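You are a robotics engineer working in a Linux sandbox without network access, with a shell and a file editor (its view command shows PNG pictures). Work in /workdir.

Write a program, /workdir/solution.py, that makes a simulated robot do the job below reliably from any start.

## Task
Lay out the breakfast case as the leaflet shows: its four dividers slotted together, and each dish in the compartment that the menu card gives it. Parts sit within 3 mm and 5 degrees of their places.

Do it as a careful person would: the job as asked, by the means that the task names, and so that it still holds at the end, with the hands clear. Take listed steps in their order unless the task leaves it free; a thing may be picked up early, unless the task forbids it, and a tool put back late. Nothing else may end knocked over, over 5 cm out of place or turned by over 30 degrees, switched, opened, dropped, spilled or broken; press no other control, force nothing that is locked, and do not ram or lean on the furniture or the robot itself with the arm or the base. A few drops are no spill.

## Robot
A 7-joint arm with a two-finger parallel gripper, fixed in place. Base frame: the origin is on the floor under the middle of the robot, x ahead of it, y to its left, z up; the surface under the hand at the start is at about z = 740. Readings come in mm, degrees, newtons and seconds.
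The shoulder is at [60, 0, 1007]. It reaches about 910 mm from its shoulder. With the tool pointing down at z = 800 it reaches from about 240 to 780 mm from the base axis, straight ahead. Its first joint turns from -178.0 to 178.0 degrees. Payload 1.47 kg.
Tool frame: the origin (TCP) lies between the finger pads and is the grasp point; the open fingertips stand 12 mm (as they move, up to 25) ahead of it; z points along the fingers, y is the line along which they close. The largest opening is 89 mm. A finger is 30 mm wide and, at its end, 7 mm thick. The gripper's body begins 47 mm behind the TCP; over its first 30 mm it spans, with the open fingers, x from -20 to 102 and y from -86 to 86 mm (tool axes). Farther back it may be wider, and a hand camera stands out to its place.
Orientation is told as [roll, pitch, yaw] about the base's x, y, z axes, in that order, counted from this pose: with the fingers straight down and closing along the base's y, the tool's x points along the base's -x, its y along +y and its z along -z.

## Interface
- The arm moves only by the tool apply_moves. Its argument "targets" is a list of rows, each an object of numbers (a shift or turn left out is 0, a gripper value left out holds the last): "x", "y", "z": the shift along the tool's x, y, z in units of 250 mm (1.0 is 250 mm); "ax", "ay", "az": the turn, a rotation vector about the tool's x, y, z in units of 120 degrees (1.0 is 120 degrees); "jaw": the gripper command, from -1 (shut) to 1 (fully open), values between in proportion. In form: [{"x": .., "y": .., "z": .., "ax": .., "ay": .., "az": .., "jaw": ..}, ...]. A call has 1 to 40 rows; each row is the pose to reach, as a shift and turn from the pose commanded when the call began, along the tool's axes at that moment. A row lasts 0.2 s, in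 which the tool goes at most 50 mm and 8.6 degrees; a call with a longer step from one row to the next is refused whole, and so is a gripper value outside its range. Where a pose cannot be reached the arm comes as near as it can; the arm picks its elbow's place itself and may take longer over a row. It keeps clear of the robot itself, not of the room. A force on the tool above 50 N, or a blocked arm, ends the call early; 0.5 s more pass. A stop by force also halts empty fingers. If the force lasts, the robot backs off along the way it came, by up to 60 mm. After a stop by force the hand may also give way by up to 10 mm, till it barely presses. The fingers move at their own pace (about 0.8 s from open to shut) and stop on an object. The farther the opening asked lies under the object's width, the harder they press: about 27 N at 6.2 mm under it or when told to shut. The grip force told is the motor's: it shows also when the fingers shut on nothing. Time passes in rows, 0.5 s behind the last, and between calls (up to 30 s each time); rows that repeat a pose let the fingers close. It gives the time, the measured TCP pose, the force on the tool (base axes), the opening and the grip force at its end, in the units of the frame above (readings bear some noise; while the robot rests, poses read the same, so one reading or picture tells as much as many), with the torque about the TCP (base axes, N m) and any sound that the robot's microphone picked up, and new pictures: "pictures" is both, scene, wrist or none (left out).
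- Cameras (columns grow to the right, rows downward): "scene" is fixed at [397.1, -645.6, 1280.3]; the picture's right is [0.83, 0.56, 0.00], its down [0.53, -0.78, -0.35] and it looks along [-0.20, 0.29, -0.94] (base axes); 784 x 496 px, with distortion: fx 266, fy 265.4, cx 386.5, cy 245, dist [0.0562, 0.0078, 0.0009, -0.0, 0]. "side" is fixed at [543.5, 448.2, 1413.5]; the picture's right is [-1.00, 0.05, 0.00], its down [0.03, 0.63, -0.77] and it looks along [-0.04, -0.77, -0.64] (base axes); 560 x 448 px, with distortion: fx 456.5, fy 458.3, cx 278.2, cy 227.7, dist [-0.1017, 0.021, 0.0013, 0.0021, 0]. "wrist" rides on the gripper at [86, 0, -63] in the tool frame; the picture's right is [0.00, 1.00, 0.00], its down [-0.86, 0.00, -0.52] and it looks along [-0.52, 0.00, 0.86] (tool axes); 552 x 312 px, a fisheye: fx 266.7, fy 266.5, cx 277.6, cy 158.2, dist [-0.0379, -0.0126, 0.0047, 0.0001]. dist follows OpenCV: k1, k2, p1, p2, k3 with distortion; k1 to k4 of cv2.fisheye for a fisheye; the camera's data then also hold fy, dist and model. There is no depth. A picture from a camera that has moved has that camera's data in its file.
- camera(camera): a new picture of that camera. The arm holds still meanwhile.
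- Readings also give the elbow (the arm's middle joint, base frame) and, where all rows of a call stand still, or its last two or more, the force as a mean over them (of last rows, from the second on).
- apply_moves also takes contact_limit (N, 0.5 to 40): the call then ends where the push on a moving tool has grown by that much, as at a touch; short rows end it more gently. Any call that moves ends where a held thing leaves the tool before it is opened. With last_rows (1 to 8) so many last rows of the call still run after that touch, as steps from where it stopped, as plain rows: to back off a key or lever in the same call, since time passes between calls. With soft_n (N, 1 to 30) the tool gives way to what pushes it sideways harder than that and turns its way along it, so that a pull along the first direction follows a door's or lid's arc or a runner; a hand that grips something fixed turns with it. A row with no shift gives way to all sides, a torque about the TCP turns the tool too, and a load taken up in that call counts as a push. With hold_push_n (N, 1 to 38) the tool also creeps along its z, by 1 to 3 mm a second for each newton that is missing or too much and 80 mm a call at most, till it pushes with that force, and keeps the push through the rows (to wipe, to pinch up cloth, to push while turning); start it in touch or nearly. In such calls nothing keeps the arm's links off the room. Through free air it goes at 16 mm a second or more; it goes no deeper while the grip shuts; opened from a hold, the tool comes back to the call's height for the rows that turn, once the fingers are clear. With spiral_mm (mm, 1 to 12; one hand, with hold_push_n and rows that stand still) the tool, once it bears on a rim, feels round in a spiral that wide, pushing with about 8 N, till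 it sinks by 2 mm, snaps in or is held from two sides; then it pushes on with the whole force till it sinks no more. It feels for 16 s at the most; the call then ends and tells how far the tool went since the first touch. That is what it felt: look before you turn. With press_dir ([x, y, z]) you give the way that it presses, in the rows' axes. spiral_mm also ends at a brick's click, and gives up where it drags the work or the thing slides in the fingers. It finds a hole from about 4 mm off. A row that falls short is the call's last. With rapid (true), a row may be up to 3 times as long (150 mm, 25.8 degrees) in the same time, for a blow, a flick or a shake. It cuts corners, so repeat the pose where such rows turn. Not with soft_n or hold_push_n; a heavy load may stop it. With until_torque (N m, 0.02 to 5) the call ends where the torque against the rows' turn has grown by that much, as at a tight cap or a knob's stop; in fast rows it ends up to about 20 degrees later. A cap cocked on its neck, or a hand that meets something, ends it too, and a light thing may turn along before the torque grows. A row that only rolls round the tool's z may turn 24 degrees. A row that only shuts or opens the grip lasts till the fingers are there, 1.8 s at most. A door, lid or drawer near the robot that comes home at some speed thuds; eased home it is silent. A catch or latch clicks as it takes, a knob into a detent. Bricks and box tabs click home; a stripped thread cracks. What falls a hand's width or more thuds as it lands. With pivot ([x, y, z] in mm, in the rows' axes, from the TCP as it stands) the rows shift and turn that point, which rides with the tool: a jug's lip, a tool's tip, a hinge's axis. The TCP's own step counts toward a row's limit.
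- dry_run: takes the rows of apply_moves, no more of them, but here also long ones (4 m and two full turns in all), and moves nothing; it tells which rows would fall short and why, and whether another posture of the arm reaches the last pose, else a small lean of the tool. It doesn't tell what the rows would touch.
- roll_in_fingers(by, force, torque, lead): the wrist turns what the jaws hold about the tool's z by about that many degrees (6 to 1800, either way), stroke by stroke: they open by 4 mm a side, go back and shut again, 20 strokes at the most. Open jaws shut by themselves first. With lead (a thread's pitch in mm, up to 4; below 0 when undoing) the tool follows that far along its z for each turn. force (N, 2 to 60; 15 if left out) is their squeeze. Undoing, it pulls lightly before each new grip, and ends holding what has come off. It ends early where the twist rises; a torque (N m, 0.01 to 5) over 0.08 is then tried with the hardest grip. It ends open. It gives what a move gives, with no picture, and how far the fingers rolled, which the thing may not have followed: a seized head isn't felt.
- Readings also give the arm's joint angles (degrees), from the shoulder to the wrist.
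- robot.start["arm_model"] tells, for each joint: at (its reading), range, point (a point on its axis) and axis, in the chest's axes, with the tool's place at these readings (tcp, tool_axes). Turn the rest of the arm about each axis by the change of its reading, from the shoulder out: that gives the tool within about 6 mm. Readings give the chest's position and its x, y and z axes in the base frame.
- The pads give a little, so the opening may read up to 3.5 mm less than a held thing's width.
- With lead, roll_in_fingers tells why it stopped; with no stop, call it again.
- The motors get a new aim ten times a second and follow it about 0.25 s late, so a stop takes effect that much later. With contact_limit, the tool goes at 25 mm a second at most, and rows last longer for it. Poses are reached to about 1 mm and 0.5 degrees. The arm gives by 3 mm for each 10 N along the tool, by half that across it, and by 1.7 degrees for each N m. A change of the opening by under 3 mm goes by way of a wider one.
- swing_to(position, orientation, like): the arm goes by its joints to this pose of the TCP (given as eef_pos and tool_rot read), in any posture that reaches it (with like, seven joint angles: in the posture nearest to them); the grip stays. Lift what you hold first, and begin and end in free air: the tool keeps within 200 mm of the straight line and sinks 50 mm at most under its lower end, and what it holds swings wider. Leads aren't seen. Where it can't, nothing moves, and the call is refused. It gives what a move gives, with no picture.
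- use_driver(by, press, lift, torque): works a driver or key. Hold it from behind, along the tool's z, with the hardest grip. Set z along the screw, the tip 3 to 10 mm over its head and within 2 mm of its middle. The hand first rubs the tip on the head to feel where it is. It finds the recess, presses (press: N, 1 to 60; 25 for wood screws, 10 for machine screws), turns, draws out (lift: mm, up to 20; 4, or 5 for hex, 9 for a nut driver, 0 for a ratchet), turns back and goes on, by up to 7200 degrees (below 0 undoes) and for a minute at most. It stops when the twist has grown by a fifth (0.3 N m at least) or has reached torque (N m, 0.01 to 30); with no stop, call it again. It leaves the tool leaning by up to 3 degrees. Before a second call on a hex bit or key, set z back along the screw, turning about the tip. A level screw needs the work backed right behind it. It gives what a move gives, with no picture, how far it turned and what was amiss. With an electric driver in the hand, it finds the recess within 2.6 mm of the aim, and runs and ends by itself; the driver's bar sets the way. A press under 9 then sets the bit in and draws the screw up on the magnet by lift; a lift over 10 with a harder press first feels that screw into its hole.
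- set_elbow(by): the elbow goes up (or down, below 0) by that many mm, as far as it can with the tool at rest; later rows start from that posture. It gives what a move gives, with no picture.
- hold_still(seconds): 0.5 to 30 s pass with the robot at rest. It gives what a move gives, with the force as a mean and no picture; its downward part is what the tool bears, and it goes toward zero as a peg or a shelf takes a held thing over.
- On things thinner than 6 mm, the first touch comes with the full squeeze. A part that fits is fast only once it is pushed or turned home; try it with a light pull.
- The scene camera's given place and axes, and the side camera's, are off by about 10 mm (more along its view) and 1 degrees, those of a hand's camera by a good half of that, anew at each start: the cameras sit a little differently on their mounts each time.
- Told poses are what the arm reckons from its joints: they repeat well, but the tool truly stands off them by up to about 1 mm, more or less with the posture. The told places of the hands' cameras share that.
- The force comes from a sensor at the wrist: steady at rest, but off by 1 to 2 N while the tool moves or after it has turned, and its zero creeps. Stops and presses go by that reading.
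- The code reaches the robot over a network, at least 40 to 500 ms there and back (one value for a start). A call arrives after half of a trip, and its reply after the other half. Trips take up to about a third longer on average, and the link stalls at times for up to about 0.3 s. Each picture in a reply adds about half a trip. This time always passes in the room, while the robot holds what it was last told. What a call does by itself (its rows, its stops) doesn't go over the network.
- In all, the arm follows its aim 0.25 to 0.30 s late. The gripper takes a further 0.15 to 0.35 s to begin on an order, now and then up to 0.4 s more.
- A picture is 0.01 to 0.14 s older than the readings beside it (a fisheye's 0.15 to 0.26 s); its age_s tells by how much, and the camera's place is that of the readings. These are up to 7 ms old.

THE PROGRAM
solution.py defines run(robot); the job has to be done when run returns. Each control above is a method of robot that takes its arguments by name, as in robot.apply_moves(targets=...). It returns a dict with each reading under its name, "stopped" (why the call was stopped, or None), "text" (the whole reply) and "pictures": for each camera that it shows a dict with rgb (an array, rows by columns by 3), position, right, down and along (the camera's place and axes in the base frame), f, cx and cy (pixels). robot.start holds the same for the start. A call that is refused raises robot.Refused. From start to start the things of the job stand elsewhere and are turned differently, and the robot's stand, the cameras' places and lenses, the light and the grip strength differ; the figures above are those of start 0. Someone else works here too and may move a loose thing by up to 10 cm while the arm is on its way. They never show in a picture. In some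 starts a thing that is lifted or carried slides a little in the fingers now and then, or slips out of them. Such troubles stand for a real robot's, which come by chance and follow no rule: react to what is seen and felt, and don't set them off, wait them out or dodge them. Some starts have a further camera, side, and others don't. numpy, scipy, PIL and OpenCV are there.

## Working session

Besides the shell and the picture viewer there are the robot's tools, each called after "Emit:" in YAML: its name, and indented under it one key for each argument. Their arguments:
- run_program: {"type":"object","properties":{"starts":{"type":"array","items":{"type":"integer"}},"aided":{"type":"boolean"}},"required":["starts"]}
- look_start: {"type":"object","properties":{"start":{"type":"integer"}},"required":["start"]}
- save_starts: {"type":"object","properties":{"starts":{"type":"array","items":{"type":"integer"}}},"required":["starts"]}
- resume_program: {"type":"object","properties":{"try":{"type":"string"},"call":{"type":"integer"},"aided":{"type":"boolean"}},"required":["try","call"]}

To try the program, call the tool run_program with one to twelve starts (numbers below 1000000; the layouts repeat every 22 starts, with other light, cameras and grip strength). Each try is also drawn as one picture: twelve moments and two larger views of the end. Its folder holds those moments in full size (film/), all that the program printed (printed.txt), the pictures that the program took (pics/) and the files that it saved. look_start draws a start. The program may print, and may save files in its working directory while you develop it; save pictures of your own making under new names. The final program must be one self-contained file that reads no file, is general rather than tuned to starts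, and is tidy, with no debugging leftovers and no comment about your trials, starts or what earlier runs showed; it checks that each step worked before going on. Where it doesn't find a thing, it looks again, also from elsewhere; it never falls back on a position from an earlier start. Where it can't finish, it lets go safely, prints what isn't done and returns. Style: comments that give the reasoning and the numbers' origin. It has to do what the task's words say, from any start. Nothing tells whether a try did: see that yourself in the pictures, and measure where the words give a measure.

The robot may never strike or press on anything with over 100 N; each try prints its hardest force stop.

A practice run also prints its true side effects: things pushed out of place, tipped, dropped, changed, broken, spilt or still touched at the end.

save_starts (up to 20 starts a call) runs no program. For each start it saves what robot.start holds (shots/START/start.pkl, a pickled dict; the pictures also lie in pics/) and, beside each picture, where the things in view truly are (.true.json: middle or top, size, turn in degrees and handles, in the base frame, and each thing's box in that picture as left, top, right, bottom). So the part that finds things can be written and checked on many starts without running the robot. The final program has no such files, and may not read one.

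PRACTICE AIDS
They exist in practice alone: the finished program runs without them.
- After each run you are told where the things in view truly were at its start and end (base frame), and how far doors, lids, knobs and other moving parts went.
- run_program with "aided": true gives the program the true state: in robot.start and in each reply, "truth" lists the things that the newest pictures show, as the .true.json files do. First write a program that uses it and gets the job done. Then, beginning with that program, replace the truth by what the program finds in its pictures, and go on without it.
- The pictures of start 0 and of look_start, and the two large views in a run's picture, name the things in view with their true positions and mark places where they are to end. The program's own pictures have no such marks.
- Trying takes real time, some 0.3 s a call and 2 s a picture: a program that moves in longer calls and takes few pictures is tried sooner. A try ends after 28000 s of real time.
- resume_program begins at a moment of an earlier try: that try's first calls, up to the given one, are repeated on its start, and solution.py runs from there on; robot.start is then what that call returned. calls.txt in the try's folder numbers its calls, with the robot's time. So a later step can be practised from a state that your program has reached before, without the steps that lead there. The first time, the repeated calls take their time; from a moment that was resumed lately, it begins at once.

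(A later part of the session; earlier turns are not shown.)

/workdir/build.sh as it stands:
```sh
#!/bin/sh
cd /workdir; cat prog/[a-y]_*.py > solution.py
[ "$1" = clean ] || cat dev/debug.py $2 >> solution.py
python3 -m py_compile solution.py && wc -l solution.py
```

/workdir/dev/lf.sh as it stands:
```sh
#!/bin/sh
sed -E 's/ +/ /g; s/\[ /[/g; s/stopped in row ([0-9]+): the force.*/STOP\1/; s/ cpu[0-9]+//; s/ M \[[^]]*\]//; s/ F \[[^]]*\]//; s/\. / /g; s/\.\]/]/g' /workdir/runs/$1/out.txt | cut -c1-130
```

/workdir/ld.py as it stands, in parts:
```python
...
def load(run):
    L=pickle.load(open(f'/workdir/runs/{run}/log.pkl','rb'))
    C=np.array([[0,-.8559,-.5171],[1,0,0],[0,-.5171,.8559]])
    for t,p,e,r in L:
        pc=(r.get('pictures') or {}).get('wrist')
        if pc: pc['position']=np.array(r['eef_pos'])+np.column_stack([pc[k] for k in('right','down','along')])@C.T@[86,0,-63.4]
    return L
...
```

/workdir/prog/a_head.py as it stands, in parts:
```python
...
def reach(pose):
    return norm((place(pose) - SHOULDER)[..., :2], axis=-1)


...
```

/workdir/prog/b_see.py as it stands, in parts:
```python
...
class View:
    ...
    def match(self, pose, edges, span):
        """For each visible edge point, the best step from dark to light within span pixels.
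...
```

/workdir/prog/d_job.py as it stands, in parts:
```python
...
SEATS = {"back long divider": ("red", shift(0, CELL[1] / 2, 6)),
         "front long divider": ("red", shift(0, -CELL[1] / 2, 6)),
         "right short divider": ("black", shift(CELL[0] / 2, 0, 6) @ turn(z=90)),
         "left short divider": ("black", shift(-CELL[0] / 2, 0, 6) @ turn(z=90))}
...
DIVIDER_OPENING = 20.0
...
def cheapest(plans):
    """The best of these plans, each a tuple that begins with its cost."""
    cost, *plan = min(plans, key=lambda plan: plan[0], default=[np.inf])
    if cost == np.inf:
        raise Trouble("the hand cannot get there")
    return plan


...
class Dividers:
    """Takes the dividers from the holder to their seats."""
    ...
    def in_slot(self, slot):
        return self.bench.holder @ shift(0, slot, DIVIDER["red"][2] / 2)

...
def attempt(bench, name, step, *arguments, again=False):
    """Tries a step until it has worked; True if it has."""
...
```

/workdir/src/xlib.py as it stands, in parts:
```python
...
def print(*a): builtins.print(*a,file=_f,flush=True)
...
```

Emit:
run_program:
  starts: [240,242]
  aided: true

```text
start 240: the program ran to its end; ended at 501 s after 269 calls; force stops 0; side effects: none; picture: runs/026_start240/film.png
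truly, at the start (base frame, mm): black lacquer breakfast case middle [628.0, 122.0, 755.0], turned -93.0 degrees; long red divider middle [558.0, 446.0, 761.0], turned -106.0 degrees; short black divider middle [658.0, 417.0, 761.0], turned -106.0 degrees; long red divider middle [608.0, 432.0, 761.0], turned -106.0 degrees; short black divider middle [708.0, 402.0, 761.0], turned -106.0 degrees; brown dish middle [662.0, -332.0, 762.0], turned 128.0 degrees; white dish middle [733.0, -64.0, 762.0], turned 151.0 degrees; teal dish middle [401.0, 147.0, 762.0], turned -8.0 degrees; yellow dish middle [703.0, -195.0, 762.0], turned -2.0 degrees; blue dish middle [437.0, 0.0, 762.0], turned -141.0 degrees; pink dish middle [418.0, -131.0, 762.0], turned 161.0 degrees; purple dish middle [526.0, -301.0, 762.0], turned -177.0 degrees; orange dish middle [624.0, -50.0, 762.0], turned -149.0 degrees; green dish middle [616.0, -241.0, 762.0], turned -16.0 degrees
truly, at the end (base frame, mm): black lacquer breakfast case middle [628.0, 122.0, 755.0], turned -93.0 degrees; long red divider middle [661.0, 120.0, 761.0], turned -93.0 degrees; short black divider middle [626.0, 86.0, 761.0], turned 177.0 degrees; long red divider middle [595.0, 123.0, 761.0], turned -93.0 degrees; short black divider middle [629.0, 158.0, 761.0], turned 178.0 degrees; brown dish middle [566.0, 197.0, 770.0], turned 116.0 degrees; white dish middle [563.0, 125.0, 770.0], turned 115.0 degrees; teal dish middle [559.0, 53.0, 770.0], turned -23.0 degrees; yellow dish middle [631.0, 193.0, 770.0], turned -26.0 degrees; blue dish middle [628.0, 122.0, 770.0], turned 178.0 degrees; pink dish middle [626.0, 50.0, 770.0], turned 178.0 degrees; purple dish middle [698.0, 191.0, 770.0], turned -105.0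 degrees; orange dish middle [695.0, 119.0, 770.0], turned -101.0 degrees; green dish middle [691.0, 47.0, 770.0], turned 14.0 degrees; divider holder middle [633.0, 424.0, 748.0], turned -106.0 degrees; leaflet middle [886.0, 193.0, 873.0], turned -90.0 degrees
The breakfast case is laid out.

start 242: the program ran to its end; ended at 471 s after 270 calls; force stops 0; side effects: none; picture: runs/026_start242/film.png
truly, at the start (base frame, mm): black lacquer breakfast case middle [590.0, -328.0, 755.0], turned -135.0 degrees; long red divider middle [659.0, -31.0, 761.0], turned -147.0 degrees; short black divider middle [715.0, -119.0, 761.0], turned -147.0 degrees; long red divider middle [687.0, -75.0, 761.0], turned -147.0 degrees; short black divider middle [744.0, -162.0, 761.0], turned -147.0 degrees; brown dish middle [404.0, -551.0, 762.0], turned -64.0 degrees; white dish middle [507.0, -590.0, 762.0], turned -65.0 degrees; teal dish middle [335.0, -289.0, 762.0], turned -97.0 degrees; yellow dish middle [128.0, -558.0, 762.0], turned -108.0 degrees; blue dish middle [412.0, -415.0, 762.0], turned 42.0 degrees; pink dish middle [205.0, -382.0, 762.0], turned -85.0 degrees; purple dish middle [283.0, -444.0, 762.0], turned 142.0 degrees; orange dish middle [454.0, -190.0, 762.0], turned -150.0 degrees; green dish middle [252.0, -662.0, 762.0], turned 166.0 degrees
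truly, at the end (base frame, mm): black lacquer breakfast case middle [590.0, -328.0, 755.0], turned -135.0 degrees; long red divider middle [613.0, -350.0, 761.0], turned -135.0 degrees; short black divider middle [564.0, -353.0, 761.0], turned 135.0 degrees; long red divider middle [566.0, -304.0, 761.0], turned -135.0 degrees; short black divider middle [615.0, -301.0, 761.0], turned 136.0 degrees; brown dish middle [594.0, -231.0, 770.0], turned -10.0 degrees; white dish middle [543.0, -281.0, 770.0], turned -16.0 degrees; teal dish middle [493.0, -333.0, 770.0], turned -85.0 degrees; yellow dish middle [640.0, -277.0, 770.0], turned -110.0 degrees; blue dish middle [590.0, -328.0, 770.0], turned 6.0 degrees; pink dish middle [540.0, -380.0, 770.0], turned -46.0 degrees; purple dish middle [688.0, -322.0, 770.0], turned -152.0 degrees; orange dish middle [638.0, -374.0, 770.0], turned -125.0 degrees; green dish middle [587.0, -425.0, 770.0], turned -159.0 degrees; leaflet middle [775.0, -552.0, 873.0], turned -137.0 degrees; divider holder middle [701.0, -97.0, 748.0], turned -147.0 degrees
The breakfast case is laid out.
```

```bash
cd /workdir && ls dev/*.py | tr '\n' ' '; echo; for f in dev/res*.py dev/drop2.py; do echo "== $f"; cat $f; done; cut -c1-100 runs/025_start242/calls.txt | sed -n 24,62p | tr '\n' ';'; cat runs/025_start240/pics/081_wrist.json
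```

```text
dev/a1.py dev/core.py dev/debug.py dev/dr.py dev/drop1.py dev/drop2.py dev/f1.py dev/f10.py dev/f11.py dev/f12.py dev/f13.py dev/f14.py dev/f15.py dev/f2.py dev/f3.py dev/f4.py dev/f5.py dev/f6.py dev/f7.py dev/f8.py dev/f9.py dev/g1.py dev/g2.py dev/g3.py dev/g4.py dev/g5.py dev/g6.py dev/last.py dev/lays.py dev/m024.py dev/mkd.py dev/mkdrops.py dev/mkv.py dev/p1.py dev/p2.py dev/p3.py dev/p4.py dev/p5.py dev/push.py dev/s1.py dev/s10.py dev/s11.py dev/s12.py dev/s2.py dev/s3.py dev/s4.py dev/s5.py dev/s6.py dev/s7.py dev/s8.py dev/s9.py dev/sh.py dev/sum.py dev/t1.py dev/t10.py dev/t11.py dev/t12.py dev/t13.py dev/t2.py dev/t3.py dev/t4.py dev/t5.py dev/t6.py dev/t7.py dev/t8.py dev/t9.py dev/u.py dev/w1.py 
== dev/res*.py
== dev/drop2.py


# practice: drop some things on the way
_rng = np.random.default_rng()
_follow = Arm.follow; _D = {'k': 0, 'when': None}
_PLAN = {'div': (int(_rng.integers(2)), 2 + int(_rng.integers(2))), 'dish': set(4 + _rng.choice(9, 4, replace=False))}
def _arm(cls):
    lay = cls.lay
    def g(self, again, *a):
        if not again:
            _D['when'] = int(_rng.choice([0, 1, 1])) if _D['k'] in _PLAN['dish'] else int(_rng.choice([1, 2, 2, 2])) if _D['k'] in _PLAN['div'] else None
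            _D['k'] += 1
        return lay(self, again, *a)
    cls.lay = g
_arm(Dividers); _arm(Dishes)
def _follow2(self, poses, **o):
    if len(self.load) and _D['when'] is not None:
        _D['when'] -= 1
        if _D['when'] < 0:
            _D['when'] = None
            n = len(poses); j = int(_rng.integers(max(1, min(2, n - 1)), n + 1)); poses = np.array(poses)[:j + 3]
            kick = _rng.choice([-1, 1]) * _rng.uniform(10, 30) * (self.opening > 30)
            poses = np.array([*poses, *[poses[-1]] * (j + 3 - len(poses))])
            if n < 6: poses = np.array([p @ shift(y=kick * max(0, i - j + 1)) for i, p in enumerate(poses)])
            rows = [dict(zip(("x", "y", "z", "ax", "ay", "az"), row), jaw=2 * (self.opening + 9 * (i >= j)) / WIDEST - 1) for i, row in enumerate((step_between(self.pose, poses) / np.repeat([250, 120], 3)).tolist())]
            self.reading = self.robot.apply_moves(targets=rows[:40]); self.pose = poses[:40][-1]; self.opening += 9
            self.load = np.zeros((0, 3))
            raise Trouble("DROP")
    return _follow(self, poses, **o)
Arm.follow = _follow2
24 39.8 s apply_moves;25 41.6 s apply_moves;26 42.4 s apply_moves;27 46.0 s apply_moves;28 47.3 s swing_to;29 48.1 s apply_moves;30 49.9 s apply_moves;31 50.7 s apply_moves;32 70.6 s apply_moves;33 72.4 s swing_to;34 73.3 s apply_moves;35 74.8 s apply_moves;36 76.9 s apply_moves;37 78.5 s apply_moves;38 80.0 s apply_moves;39 81.2 s apply_moves;40 83.7 s apply_moves;41 85.1 s apply_moves;42 88.4 s apply_moves;43 89.3 s apply_moves;44 92.8 s apply_moves;45 93.7 s apply_moves;46 97.2 s apply_moves;47 98.5 s swing_to;48 99.4 s apply_moves;49 102.9 s apply_moves;50 104.1 s swing_to;51 104.9 s apply_moves;52 117.4 s apply_moves;53 118.2 s apply_moves;54 121.8 s apply_moves;55 122.6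 s apply_moves;56 126.2 s apply_moves;57 127.4 s swing_to;58 128.3 s apply_moves;59 131.8 s apply_moves;60 133.0 s swing_to;61 133.8 s apply_moves;62 154.7 s apply_moves;{"position": [604.1, 530.0, 993.7], "right": [0.9889, -0.1482, -0.0003], "down": [-0.1269, -0.848, 0.5145], "along": [-0.0764, -0.5088, -0.8575], "f": 266.7, "cx": 277.6, "cy": 158.2, "fy": 266.5, "dist": [-0.0379, -0.0126, 0.0047, 0.0001], "model": "fisheye", "age_s": 0.159}cat: 'dev/res*.py': No such file or directory
```

View /workdir/runs/025_start242/film.png

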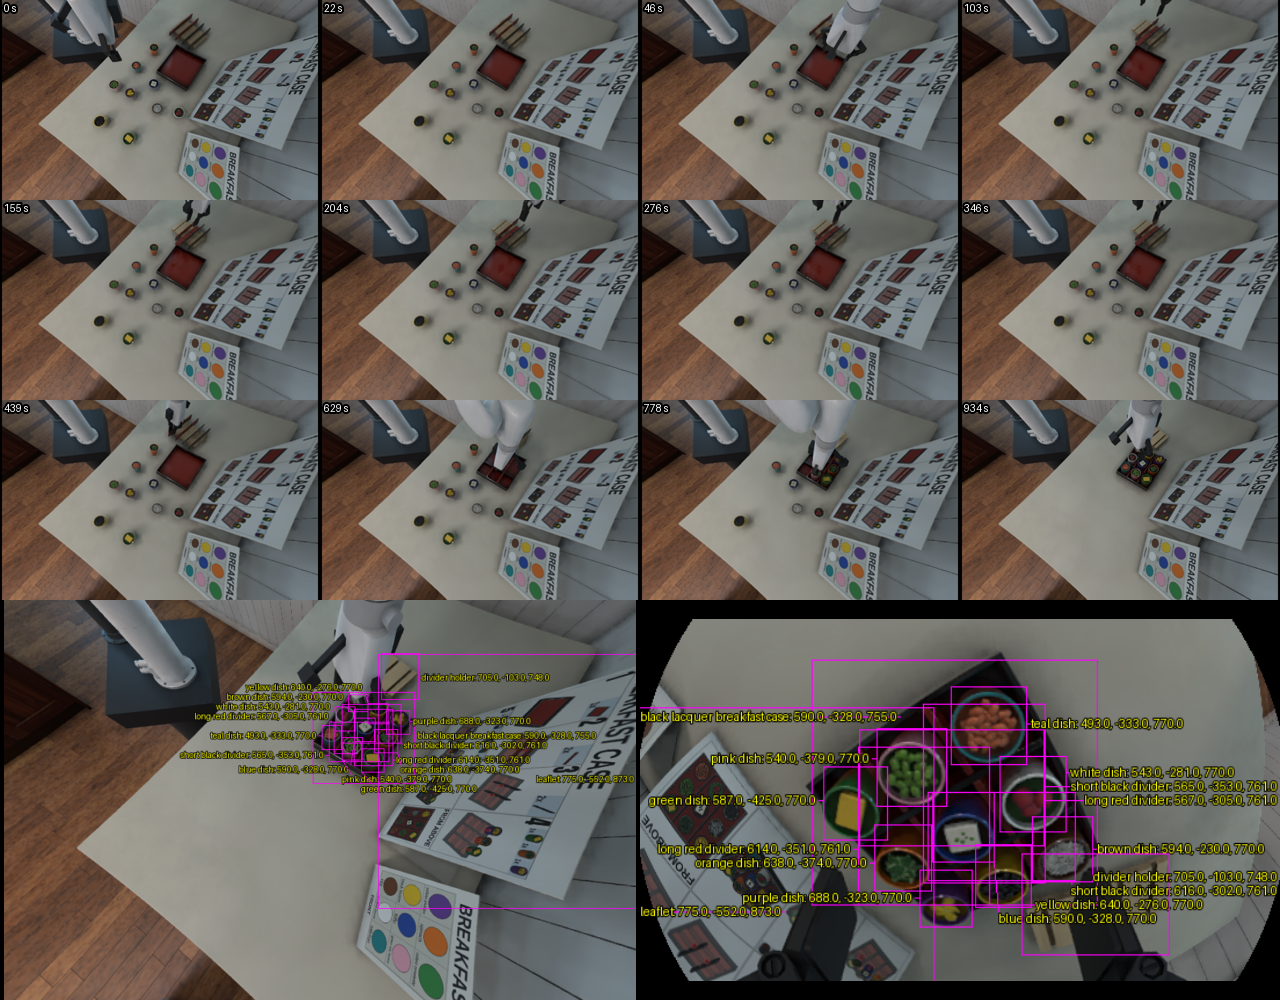

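```bash
cd /workdir && cat > dev/mkres.py <<'EOF'
# usage: mkres.py LOGRUN K  -> dev/resume.py, which recovers and lays divider K (0..3) only
import sys,pickle,base64
run,k=sys.argv[1],int(sys.argv[2])
st=pickle.load(open(f'/workdir/runs/{run}/log.pkl','rb'))['states']
blob=base64.b64encode(st[sorted(st)[k]]).decode()
open('/workdir/dev/resume.py','w').write(f'''

import base64 as _b64
def lay_out(bench):
    st, arm, seated = _pk.loads(_b64.b64decode("{blob}"))
    vars(bench).update(st); bench.arm.mount = arm["mount"]; bench.arm.opening = DIVIDER_OPENING
    dividers = Dividers(bench); dividers.seated = list(SEATS.values())[:{k}]
    name, seat = list(SEATS.items())[{k}]
    slot, = cheapest((reach(dividers.in_slot(s)), s) for s, c in bench.filled.items() if c == seat[0])
    del bench.filled[slot]
    _S["job"] = bench
    return [] if attempt(bench, name, dividers.lay, *seat, again=True) else [name]
''')
EOF
python3 dev/mkres.py 026_start240 1 && ./build.sh dbg dev/resume.py
```

```text
1728 solution.py
```

Emit:
resume_program:
  try: "025_start240"
  call: 58
  aided: true

```text
start 240: the program ran to its end; ended at 637 s after 172 calls; force stops 0; side effects: none; picture: runs/027_start240/film.png
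truly, at the start (base frame, mm): black lacquer breakfast case middle [628.0, 122.0, 755.0], turned -93.0 degrees; long red divider middle [558.0, 446.0, 761.0], turned -106.0 degrees; short black divider middle [658.0, 417.0, 761.0], turned -106.0 degrees; long red divider middle [608.0, 432.0, 761.0], turned -106.0 degrees; short black divider middle [708.0, 402.0, 761.0], turned -106.0 degrees; brown dish middle [662.0, -332.0, 762.0], turned 128.0 degrees; white dish middle [733.0, -64.0, 762.0], turned 151.0 degrees; teal dish middle [401.0, 147.0, 762.0], turned -8.0 degrees; yellow dish middle [703.0, -195.0, 762.0], turned -2.0 degrees; blue dish middle [437.0, 0.0, 762.0], turned -141.0 degrees; pink dish middle [418.0, -131.0, 762.0], turned 161.0 degrees; purple dish middle [526.0, -301.0, 762.0], turned -177.0 degrees; orange dish middle [624.0, -50.0, 762.0], turned -149.0 degrees; green dish middle [616.0, -241.0, 762.0], turned -16.0 degrees
truly, at the end (base frame, mm): black lacquer breakfast case middle [628.0, 122.0, 755.0], turned -93.0 degrees; long red divider middle [661.0, 120.0, 761.0], turned -93.0 degrees; short black divider middle [660.0, 416.0, 761.0], turned -106.0 degrees; long red divider middle [633.0, 386.0, 759.0], turned -106.0 degrees; short black divider middle [708.0, 402.0, 761.0], turned -106.0 degrees; brown dish middle [662.0, -332.0, 762.0], turned 128.0 degrees; white dish middle [733.0, -64.0, 762.0], turned 151.0 degrees; teal dish middle [401.0, 147.0, 762.0], turned -8.0 degrees; yellow dish middle [703.0, -195.0, 762.0], turned -2.0 degrees; blue dish middle [437.0, 0.0, 762.0], turned -141.0 degrees; pink dish middle [418.0, -131.0, 762.0], turned 161.0 degrees; purple dish middle [526.0, -301.0, 762.0], turned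 -177.0 degrees; orange dish middle [624.0, -50.0, 762.0], turned -149.0 degrees; green dish middle [616.0, -241.0, 762.0], turned -16.0 degrees; divider holder middle [633.0, 424.0, 748.0], turned -106.0 degrees; leaflet middle [886.0, 193.0, 873.0], turned -90.0 degrees
front long divider: the fingers met something
front long divider: the fingers met something
front long divider: the fingers met something
front long divider: the fingers met something
front long divider: the fingers met something
front long divider: the fingers met something
front long divider: the fingers met something
Not done: front long divider
```

```bash
cd /workdir && dev/lf.sh 027_start240 | grep -v '^ find #' | head -60
```

```text
 cost 698
lay red #0 [28, 633, 865, -53, 0, 10]
recover red #0 [28, 633, 865, -53, 0, 10]
count #0 [28, 633, 865, -53, 0, 10]
look_round #0 [28, 633, 865, -53, 0, 10]
 trace #11 [634 424 748] [2.3 -2.2 0 0 0 0.5] q0.60 divider h err [-0.3 1.2 0 ] -0.5 tilt 0
 settle_divider #11 [634 386 760] [4.3 6.8 -0.6 -87.9 1.1 -0.8] q0.77 long red err [-0 -1.3 1.2] -0.7 tilt 90
 settle_divider #11 [634 386 760] [4.1 2.9 -0.7 -87.8 0.4 0 ] q0.77 long red err [0.1 -1.3 1.2] -0.8 tilt 90
 settle_divider #11 [665 415 763] [1.8 1.1 1.9 4.3 -1 1.2] q0.65 short bla err [-0.4 4 1.6] -0.8 tilt 19
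 settle_divider #11 [712 401 761] [-0.4 2.7 -0 10.9 0.7 -0.4] q0.66 short bla err [-0.6 3.7 -0.8] -1.0 tilt 0
 filled {78: 'black'}
look_round #11 [32, 665, 930, 131, 0, 0]
 find_fallen_divider #21 [635 386 760] t86 q0.66 long red err [0.2 0.7 1.6] -0.9 tilt 90
prop_up red #21 [32, 585, 930, -130, 0, 0]
 cost 42
 #25 t205 [635.3, 385.6, 796.1] w 40.1 STOP9
 TROUBLE in prop_up the fingers met something
let_go #25 [34, 692, 796, 141, 0, 0]
lay red #26 [34, 692, 865, 141, 0, 0]
recover red #26 [34, 692, 865, 141, 0, 0]
count #26 [34, 692, 865, 141, 0, 0]
look_round #26 [34, 692, 865, 141, 0, 0]
 trace #36 [634 424 748] [3.9 -1.6 0 0 0 0.1] q0.59 divider h err [-0.4 0.9 0 ] -0.5 tilt 0
 settle_divider #36 [634 386 760] [4.4 6.9 -0.9 -83.6 1.5 -1.3] q0.77 long red err [-0.1 -1 1.2] -0.7 tilt 90
 settle_divider #36 [634 386 760] [4.2 3.2 -0.7 -84.5 0.9 -0.5] q0.77 long red err [0 -1.1 1.2] -0.7 tilt 90
 settle_divider #36 [665 414 759] [1.2 1.8 -1.5 1.6 0.1 0.9] q0.62 short bla err [0.4 4.2 -1.6] -0.7 tilt 19
 settle_divider #36 [712 402 760] [-0.1 2.9 -1.5 13.2 0.2 -0.2] q0.65 short bla err [-0.8 3.6 -2.4] -0.9 tilt 0
 filled {78: 'black'}
look_round #36 [41, 666, 930, -131, 0, 0]
 find_fallen_divider #46 [634 386 760] t81 q0.69 long red err [-0.1 1.3 1.1] -0.6 tilt 90
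prop_up red #46 [29, 644, 930, 131, 0, 0]
 cost 42
 #49 t276 [634.8, 385.3, 796.3] w 40.1 STOP9
 TROUBLE in prop_up the fingers met something
let_go #49 [34, 691, 796, 141, 0, 0]
lay red #50 [34, 691, 865, 141, 0, 0]
recover red #50 [34, 691, 865, 141, 0, 0]
count #50 [34, 691, 865, 141, 0, 0]
look_round #50 [34, 691, 865, 141, 0, 0]
 trace #61 [634 424 748] [3.8 1.4 0 0 0 0.3] q0.59 divider h err [-0.6 0.8 0 ] -0.4 tilt 0
 settle_divider #61 [634 385 760] [4.7 7 -0.8 -86.6 1.4 -0.9] q0.76 long red err [0.2 -1.2 1.3] -0.7 tilt 90
 settle_divider #61 [634 385 760] [4.3 3.9 -1 -77.6 -0 0.4] q0.76 long red err [0.2 -0.7 1.5] -0.7 tilt 90
 settle_divider #61 [665 415 761] [0.3 -0.3 0.1 3.7 -2.9 0.1] q0.63 short bla err [-0.3 4.1 -0.1] -0.9 tilt 19
 settle_divider #61 [712 400 760] [1.3 2.9 -1.3 12.7 -0.1 -0.6] q0.64 short bla err [0.8 3.9 -2.2] -0.8 tilt 0
 filled {78: 'black'}
look_round #61 [41, 666, 930, -131, 0, 0]
 find_fallen_divider #71 [634 386 760] t81 q0.69 long red err [0.4 1.2 1.3] -0.6 tilt 90
prop_up red #71 [29, 644, 930, 131, 0, 0]
 cost 42
 #74 t349 [634.8, 386.5, 796.4] w 40.1 STOP9
 TROUBLE in prop_up the fingers met something
let_go #74 [34, 692, 796, 141, 0, 0]
lay red #75 [34, 692, 865, 141, 0, 0]
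recover red #75 [34, 692, 865, 141, 0, 0]
count #75 [34, 692, 865, 141, 0, 0]
look_round #75 [34, 692, 865, 141, 0, 0]
 trace #85 [634 424 748] [5 -1.5 0 0 0 -0 ] q0.58 divider h err [-0.6 1 0 ] -0.5 tilt 0
 settle_divider #85 [634 385 760] [6.1 6.4 -0.7 -85.8 0.3 0.1] q0.77 long red err [0.2 -1.3 1.1] -0.7 tilt 90
 settle_divider #85 [634 385 760] [4.7 4 -0.6 -85.2 -0.5 1.1] q0.77 long red err [0.2 -1.3 1.1] -0.7 tilt 90
 settle_divider #85 [665 415 763] [1.5 1.3 2.4 4.6 -0 1 ] q0.63 short bla err [-0.4 3.8 2.1] -0.7 tilt 19
```

```bash
cd /workdir && python3 dev/mkres.py 026_start242 0 && ./build.sh dbg dev/resume.py
```

```text
1728 solution.py
```

Emit:
resume_program:
  try: "025_start242"
  call: 41
  aided: true

```text
start 242: the program ran to its end; ended at 684 s after 223 calls; force stops 0; side effects: none; picture: runs/028_start242/film.png
truly, at the start (base frame, mm): black lacquer breakfast case middle [590.0, -328.0, 755.0], turned -135.0 degrees; long red divider middle [659.0, -31.0, 761.0], turned -147.0 degrees; short black divider middle [715.0, -119.0, 761.0], turned -147.0 degrees; long red divider middle [687.0, -75.0, 761.0], turned -147.0 degrees; short black divider middle [744.0, -162.0, 761.0], turned -147.0 degrees; brown dish middle [404.0, -551.0, 762.0], turned -64.0 degrees; white dish middle [507.0, -590.0, 762.0], turned -65.0 degrees; teal dish middle [335.0, -289.0, 762.0], turned -97.0 degrees; yellow dish middle [128.0, -558.0, 762.0], turned -108.0 degrees; blue dish middle [412.0, -415.0, 762.0], turned 42.0 degrees; pink dish middle [205.0, -382.0, 762.0], turned -85.0 degrees; purple dish middle [283.0, -444.0, 762.0], turned 142.0 degrees; orange dish middle [454.0, -190.0, 762.0], turned -150.0 degrees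; green dish middle [252.0, -662.0, 762.0], turned 166.0 degrees
truly, at the end (base frame, mm): black lacquer breakfast case middle [590.0, -328.0, 755.0], turned -135.0 degrees; long red divider middle [613.0, -351.0, 761.0], turned 45.0 degrees; short black divider middle [717.0, -121.0, 761.0], turned -147.0 degrees; long red divider middle [687.0, -75.0, 761.0], turned -147.0 degrees; short black divider middle [744.0, -162.0, 761.0], turned -147.0 degrees; brown dish middle [404.0, -551.0, 762.0], turned -64.0 degrees; white dish middle [507.0, -590.0, 762.0], turned -65.0 degrees; teal dish middle [335.0, -289.0, 762.0], turned -97.0 degrees; yellow dish middle [128.0, -558.0, 762.0], turned -108.0 degrees; blue dish middle [412.0, -415.0, 762.0], turned 42.0 degrees; pink dish middle [205.0, -382.0, 762.0], turned -85.0 degrees; purple dish middle [283.0, -444.0, 762.0], turned 142.0 degrees; orange dish middle [454.0, -190.0, 762.0], turned -150.0 degrees; green dish middle [252.0, -662.0, 762.0], turned 166.0 degrees; leaflet middle [775.0, -552.0, 873.0], turned -137.0 degrees; divider holder middle [701.0, -97.0, 748.0], turned -147.0 degrees
back long divider: the fingers met something
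back long divider: the fingers met something
back long divider: the fingers met something
back long divider: the fingers met something
back long divider: the fingers did not shut on it
The breakfast case is laid out.
```

```bash
cd /workdir && dev/lf.sh 028_start242 | grep -v '^ find #' | grep -v look_round | head -70
```

```text
 cost 596
lay red #0 [-20, 652, 865, -61, 0, 10]
recover red #0 [-20, 652, 865, -61, 0, 10]
count #0 [-20, 652, 865, -61, 0, 10]
 trace #10 [701 -97 748] [4.7 -2.1 0 0 0 -0.5] q0.52 divider h err [-0.3 -0.1 0 ] -0.2 tilt 0
 settle_divider #10 [686 -74 761] [0.2 -1.8 0.1 -7.7 -0.2 0.4] q0.68 long red err [-0.2 -1.5 -0.2] -0.2 tilt 0
 settle_divider #10 [676 -129 767] [-0.9 8.2 6.4 -83.3 -3.3 -1.3] q0.73 long red err [0.4 -1.4 -0.1] 0.5 tilt 89
 settle_divider #10 [720 -125 762] [-32.4 1 1 10.1 1.1 -2.1] q0.59 short bla err [-0.4 4.7 0.2] -0.2 tilt 19
 settle_divider #10 [745 -162 763] [-21.7 1 1.8 1.2 0.3 -1.2] q0.64 short bla err [-0.5 0.4 1.8] 0.1 tilt 0
 filled {-26: 'red', 78: 'black'}
 find_fallen_divider #20 [677 -131 762] t33 q0.46 long red err [0.1 -4.4 -2.3] 0.6 tilt 89
 find_fallen_divider #30 [676 -128 769] t72 q0.64 long red err [-0.1 2.7 0.1] 0.4 tilt 89
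prop_up red #30 [-17, 584, 930, 130, 0, 0]
 cost 52
 #33 t181 [677.8, -127.2, 795.9] w 40.4 STOP11
 TROUBLE in prop_up the fingers met something
let_go #33 [-12, 630, 796, 134, 0, 4]
lay red #34 [-12, 630, 865, 134, 0, 4]
recover red #34 [-12, 630, 865, 134, 0, 4]
count #34 [-12, 630, 865, 134, 0, 4]
 trace #44 [701 -97 748] [-1.1 0.5 0 0 0 0.3] q0.52 divider h err [-0 -0.2 0 ] -0.4 tilt 0
 settle_divider #44 [687 -73 762] [-0.1 -1.6 0.5 -6.9 -0.1 0.8] q0.68 long red err [-0.6 -1.4 0.3] -0.2 tilt 0
 settle_divider #44 [675 -128 768] [-0.7 8.7 6.7 -81.2 -3.3 -1.3] q0.72 long red err [-0.3 -1.7 0.3] -0.0 tilt 89
 settle_divider #44 [689 -141 760] [2.6 -3.3 -1 -168 2.4 -4 ] q0.59 long red err [-4.7 -16.8 9.5] -0.5 tilt 89
 settle_divider #44 [744 -162 763] [-24.8 0.6 2.3 0.7 -0 -1.1] q0.63 short bla err [0.2 0.1 2.3] -0.2 tilt 0
 filled {-26: 'red', 78: 'black'}
 find_fallen_divider #55 [675 -128 768] t82 q0.63 long red err [0.5 1.9 0.1] 0.0 tilt 89
prop_up red #55 [-17, 582, 930, 130, 0, 0]
 cost 57
 #58 t250 [677.4, -127.3, 796.9] w 40.0 STOP11
 TROUBLE in prop_up the fingers met something
let_go #58 [-12, 629, 797, 134, 0, 4]
lay red #59 [-12, 629, 865, 134, 0, 4]
recover red #59 [-12, 629, 865, 134, 0, 4]
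count #59 [-12, 629, 865, 134, 0, 4]
 trace #69 [701 -97 748] [-0.9 0.2 0 0 0 0.3] q0.53 divider h err [-0.5 -0.1 0 ] -0.3 tilt 0
 settle_divider #69 [687 -74 761] [0.6 -1.7 0.2 -7.2 -0.3 0.8] q0.68 long red err [-0.3 -1.4 0 ] -0.1 tilt 0
 settle_divider #69 [675 -128 768] [-0.9 8.5 7 -79.6 -3.4 -0.9] q0.73 long red err [-0.2 -1.9 0.6] -0.0 tilt 89
 settle_divider #69 [720 -125 762] [-32.8 0.6 0.6 9.8 1.9 -1.2] q0.59 short bla err [-0.8 5 -0.2] 0.3 tilt 19
 settle_divider #69 [743 -163 762] [-20.5 0.3 1.2 0.7 -0.4 -1.5] q0.64 short bla err [1.8 0.3 1.1] -0.2 tilt 0
 filled {-26: 'red', 78: 'black'}
 find_fallen_divider #80 [676 -128 768] t81 q0.64 long red err [0.5 1.8 0.3] -0.0 tilt 89
prop_up red #80 [-17, 582, 930, 130, 0, 0]
 cost 57
 #83 t318 [677.6, -127.6, 796.7] w 40.4 STOP11
 TROUBLE in prop_up the fingers met something
let_go #83 [-12, 629, 797, 134, 0, 4]
lay red #84 [-12, 629, 865, 134, 0, 4]
recover red #84 [-12, 629, 865, 134, 0, 4]
count #84 [-12, 629, 865, 134, 0, 4]
 trace #94 [701 -97 748] [-0.6 -0.1 0 0 0 0.3] q0.53 divider h err [-0.5 -0.2 0 ] -0.3 tilt 0
 settle_divider #94 [686 -74 762] [0.2 -1.5 0.8 -6.4 0 0.7] q0.68 long red err [-0.2 -1.3 0.6] -0.2 tilt 0
 settle_divider #94 [675 -128 768] [-0.2 8.5 6.8 -85.7 -3.3 -1.2] q0.72 long red err [0.3 -1.8 0.1] -0.1 tilt 89
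 settle_divider #94 [720 -124 762] [-32.6 0.3 1.1 11.3 1.5 -2 ] q0.58 short bla err [-1.1 4.6 0.2] -0.4 tilt 19
 settle_divider #94 [743 -162 763] [-28.4 0.8 2.3 1.7 0.1 -0.2] q0.63 short bla err [0.8 0 2.3] -0.3 tilt 0
 filled {-26: 'red', 78: 'black'}
 find_fallen_divider #105 [675 -128 768] t83 q0.64 long red err [0.2 2 0.2] -0.0 tilt 89
prop_up red #105 [-17, 582, 930, 130, 0, 0]
 cost 56
 #108 t388 [677.6, -127.7, 796.8] w 40.4 STOP11
 TROUBLE in prop_up the fingers met something
let_go #108 [-12, 629, 797, 134, 0, 4]
lay red #109 [-12, 629, 865, 134, 0, 4]
recover red #109 [-12, 629, 865, 134, 0, 4]
count #109 [-12, 629, 865, 134, 0, 4]
 trace #119 [701 -96 748] [-0.4 0.2 0 0 0 -0 ] q0.53 divider h err [-0.5 -0.3 0 ] -0.6 tilt 0
 settle_divider #119 [686 -74 761] [0.4 -1.5 0.4 -7 0.1 0.5] q0.67 long red err [-0.3 -1.5 0.2] -0.2 tilt 0
 settle_divider #119 [675 -128 768] [-0.7 8.2 6.6 -83.4 -3.4 -1 ] q0.72 long red err [0.3 -1.6 0.2] -0.0 tilt 89
 settle_divider #119 [717 -121 758] [-32.4 -4.1 -2.8 -173.7 1.8 -2.1] q0.62 short bla err [-0.1 0.5 2.8] 0.1 tilt 19
 settle_divider #119 [743 -163 763] [-28.9 0.9 2.4 1.3 -0.1 -0 ] q0.64 short bla err [0.8 0.1 2.4] -0.4 tilt 0
```

```bash
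cd /workdir && python3 - <<'EOF'
import re,glob
# scores of the 8 slot tests in each count
for f in sorted(glob.glob('runs/02[0-8]*/out.txt')+glob.glob('runs/019*/out.txt')):
    L=open(f).read().split('\n'); n=0
    for i,l in enumerate(L):
        if l.startswith('count'):
            q=[];j=i+1
            while j<len(L) and 'filled' not in L[j] and 'TROUBLE' not in L[j]:
                m=re.match(r'\s+find #.* q([\d.]+)',L[j])
                if m:q.append(m.group(1)[1:])
                j+=1
            n+=1
            if n<=3: print(f[5:-8],q[0],'|',' '.join(a+'/'+b for a,b in zip(q[1::2],q[2::2])),re.sub(r"ed'|lack'|'|filled| ",'',L[j]))
EOF
```

```text
019_start200 .84 | .10/.48 .10/.36 .10/.29 .10/.50 {}
019_start200 .89 | .10/.88 .10/.36 .10/.29 .10/.38 {-78:b}
019_start206 .85 | .10/.38 .10/.23 .11/.34 .10/.97 {78:b}
021_start118 .91 | .10/.39 .10/.25 .10/.00 .10/.99 {26:b,78:b}
021_start118 .90 | .95/.41 .16/.33 .10/.00 .10/.00 {-78:r,26:b,78:b}
021_start118 .90 | .09/.36 .10/.25 .10/.24 .10/.25 {}
021_start119 .91 | .11/.25 .11/.28 .24/.98 .24/.89 {26:b,78:b}
021_start119 .89 | .96/.30 .15/.29 .12/.97 .18/.90 {-78:r,26:b,78:b}
021_start119 .91 | .11/.24 .10/.23 .10/.38 .22/.89 {78:b}
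021_start120 .87 | .92/.38 .88/.45 .19/.89 .10/.96 {-78:r,-26:r,26:b,78:b}
021_start120 .95 | .10/.22 .10/.23 .10/.29 .10/.35 {}
021_start120 .95 | .10/.22 .10/.23 .10/.29 .10/.35 {}
021_start121 .87 | .93/.38 .95/.44 .20/.89 .20/.96 {-78:r,-26:r,26:b,78:b}
021_start121 .93 | .10/.21 .10/.27 .19/.42 .19/.99 {78:b}
021_start121 .90 | .10/.91 .10/.33 .19/.39 .19/.99 {-78:b,78:b}
021_start122 .81 | .10/.22 .10/.32 .36/.85 .36/.82 {26:b,78:b}
021_start122 .79 | .93/.33 .17/.31 .11/.89 .10/.94 {-78:r,26:b,78:b}
021_start122 .88 | .10/.22 .10/.31 .10/.35 .11/.93 {78:b}
021_start124 .83 | .54/.31 .87/.52 .09/.91 .09/.91 {-26:r,26:b,78:b}
021_start124 .85 | .91/.48 .94/.54 .09/.90 .09/.90 {-78:r,-26:r,26:b,78:b}
021_start124 .83 | .10/.34 .10/.23 .10/.31 .10/.76 {}
022_start125 .90 | .10/.26 .10/.24 .10/.88 .10/.87 {26:b,78:b}
022_start126 .91 | .10/.21 .11/.35 .10/.98 .10/.96 {26:b,78:b}
022_start126 .88 | .10/.22 .10/.34 .10/.98 .10/.97 {26:b,78:b}
022_start129 .92 | .12/.35 .13/.42 .12/.91 .10/.00 {26:b,78:b}
022_start129 .90 | .11/.36 .12/.38 .12/.88 .10/.96 {26:b,78:b}
022_start131 .89 | .09/.27 .09/.28 .09/.94 .10/.94 {26:b,78:b}
027_start240 .84 | .11/.21 .69/.28 .74/.77 .10/.99 {78:b}
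027_start240 .83 | .10/.21 .68/.28 .75/.79 .10/.00 {78:b}
027_start240 .83 | .10/.20 .67/.27 .74/.78 .10/.99 {78:b}
028_start242 .80 | .10/.21 .89/.43 .71/.74 .20/.88 {-26:r,78:b}
028_start242 .83 | .10/.22 .90/.41 .71/.76 .19/.88 {-26:r,78:b}
028_start242 .83 | .10/.21 .89/.41 .71/.75 .20/.88 {-26:r,78:b}
```

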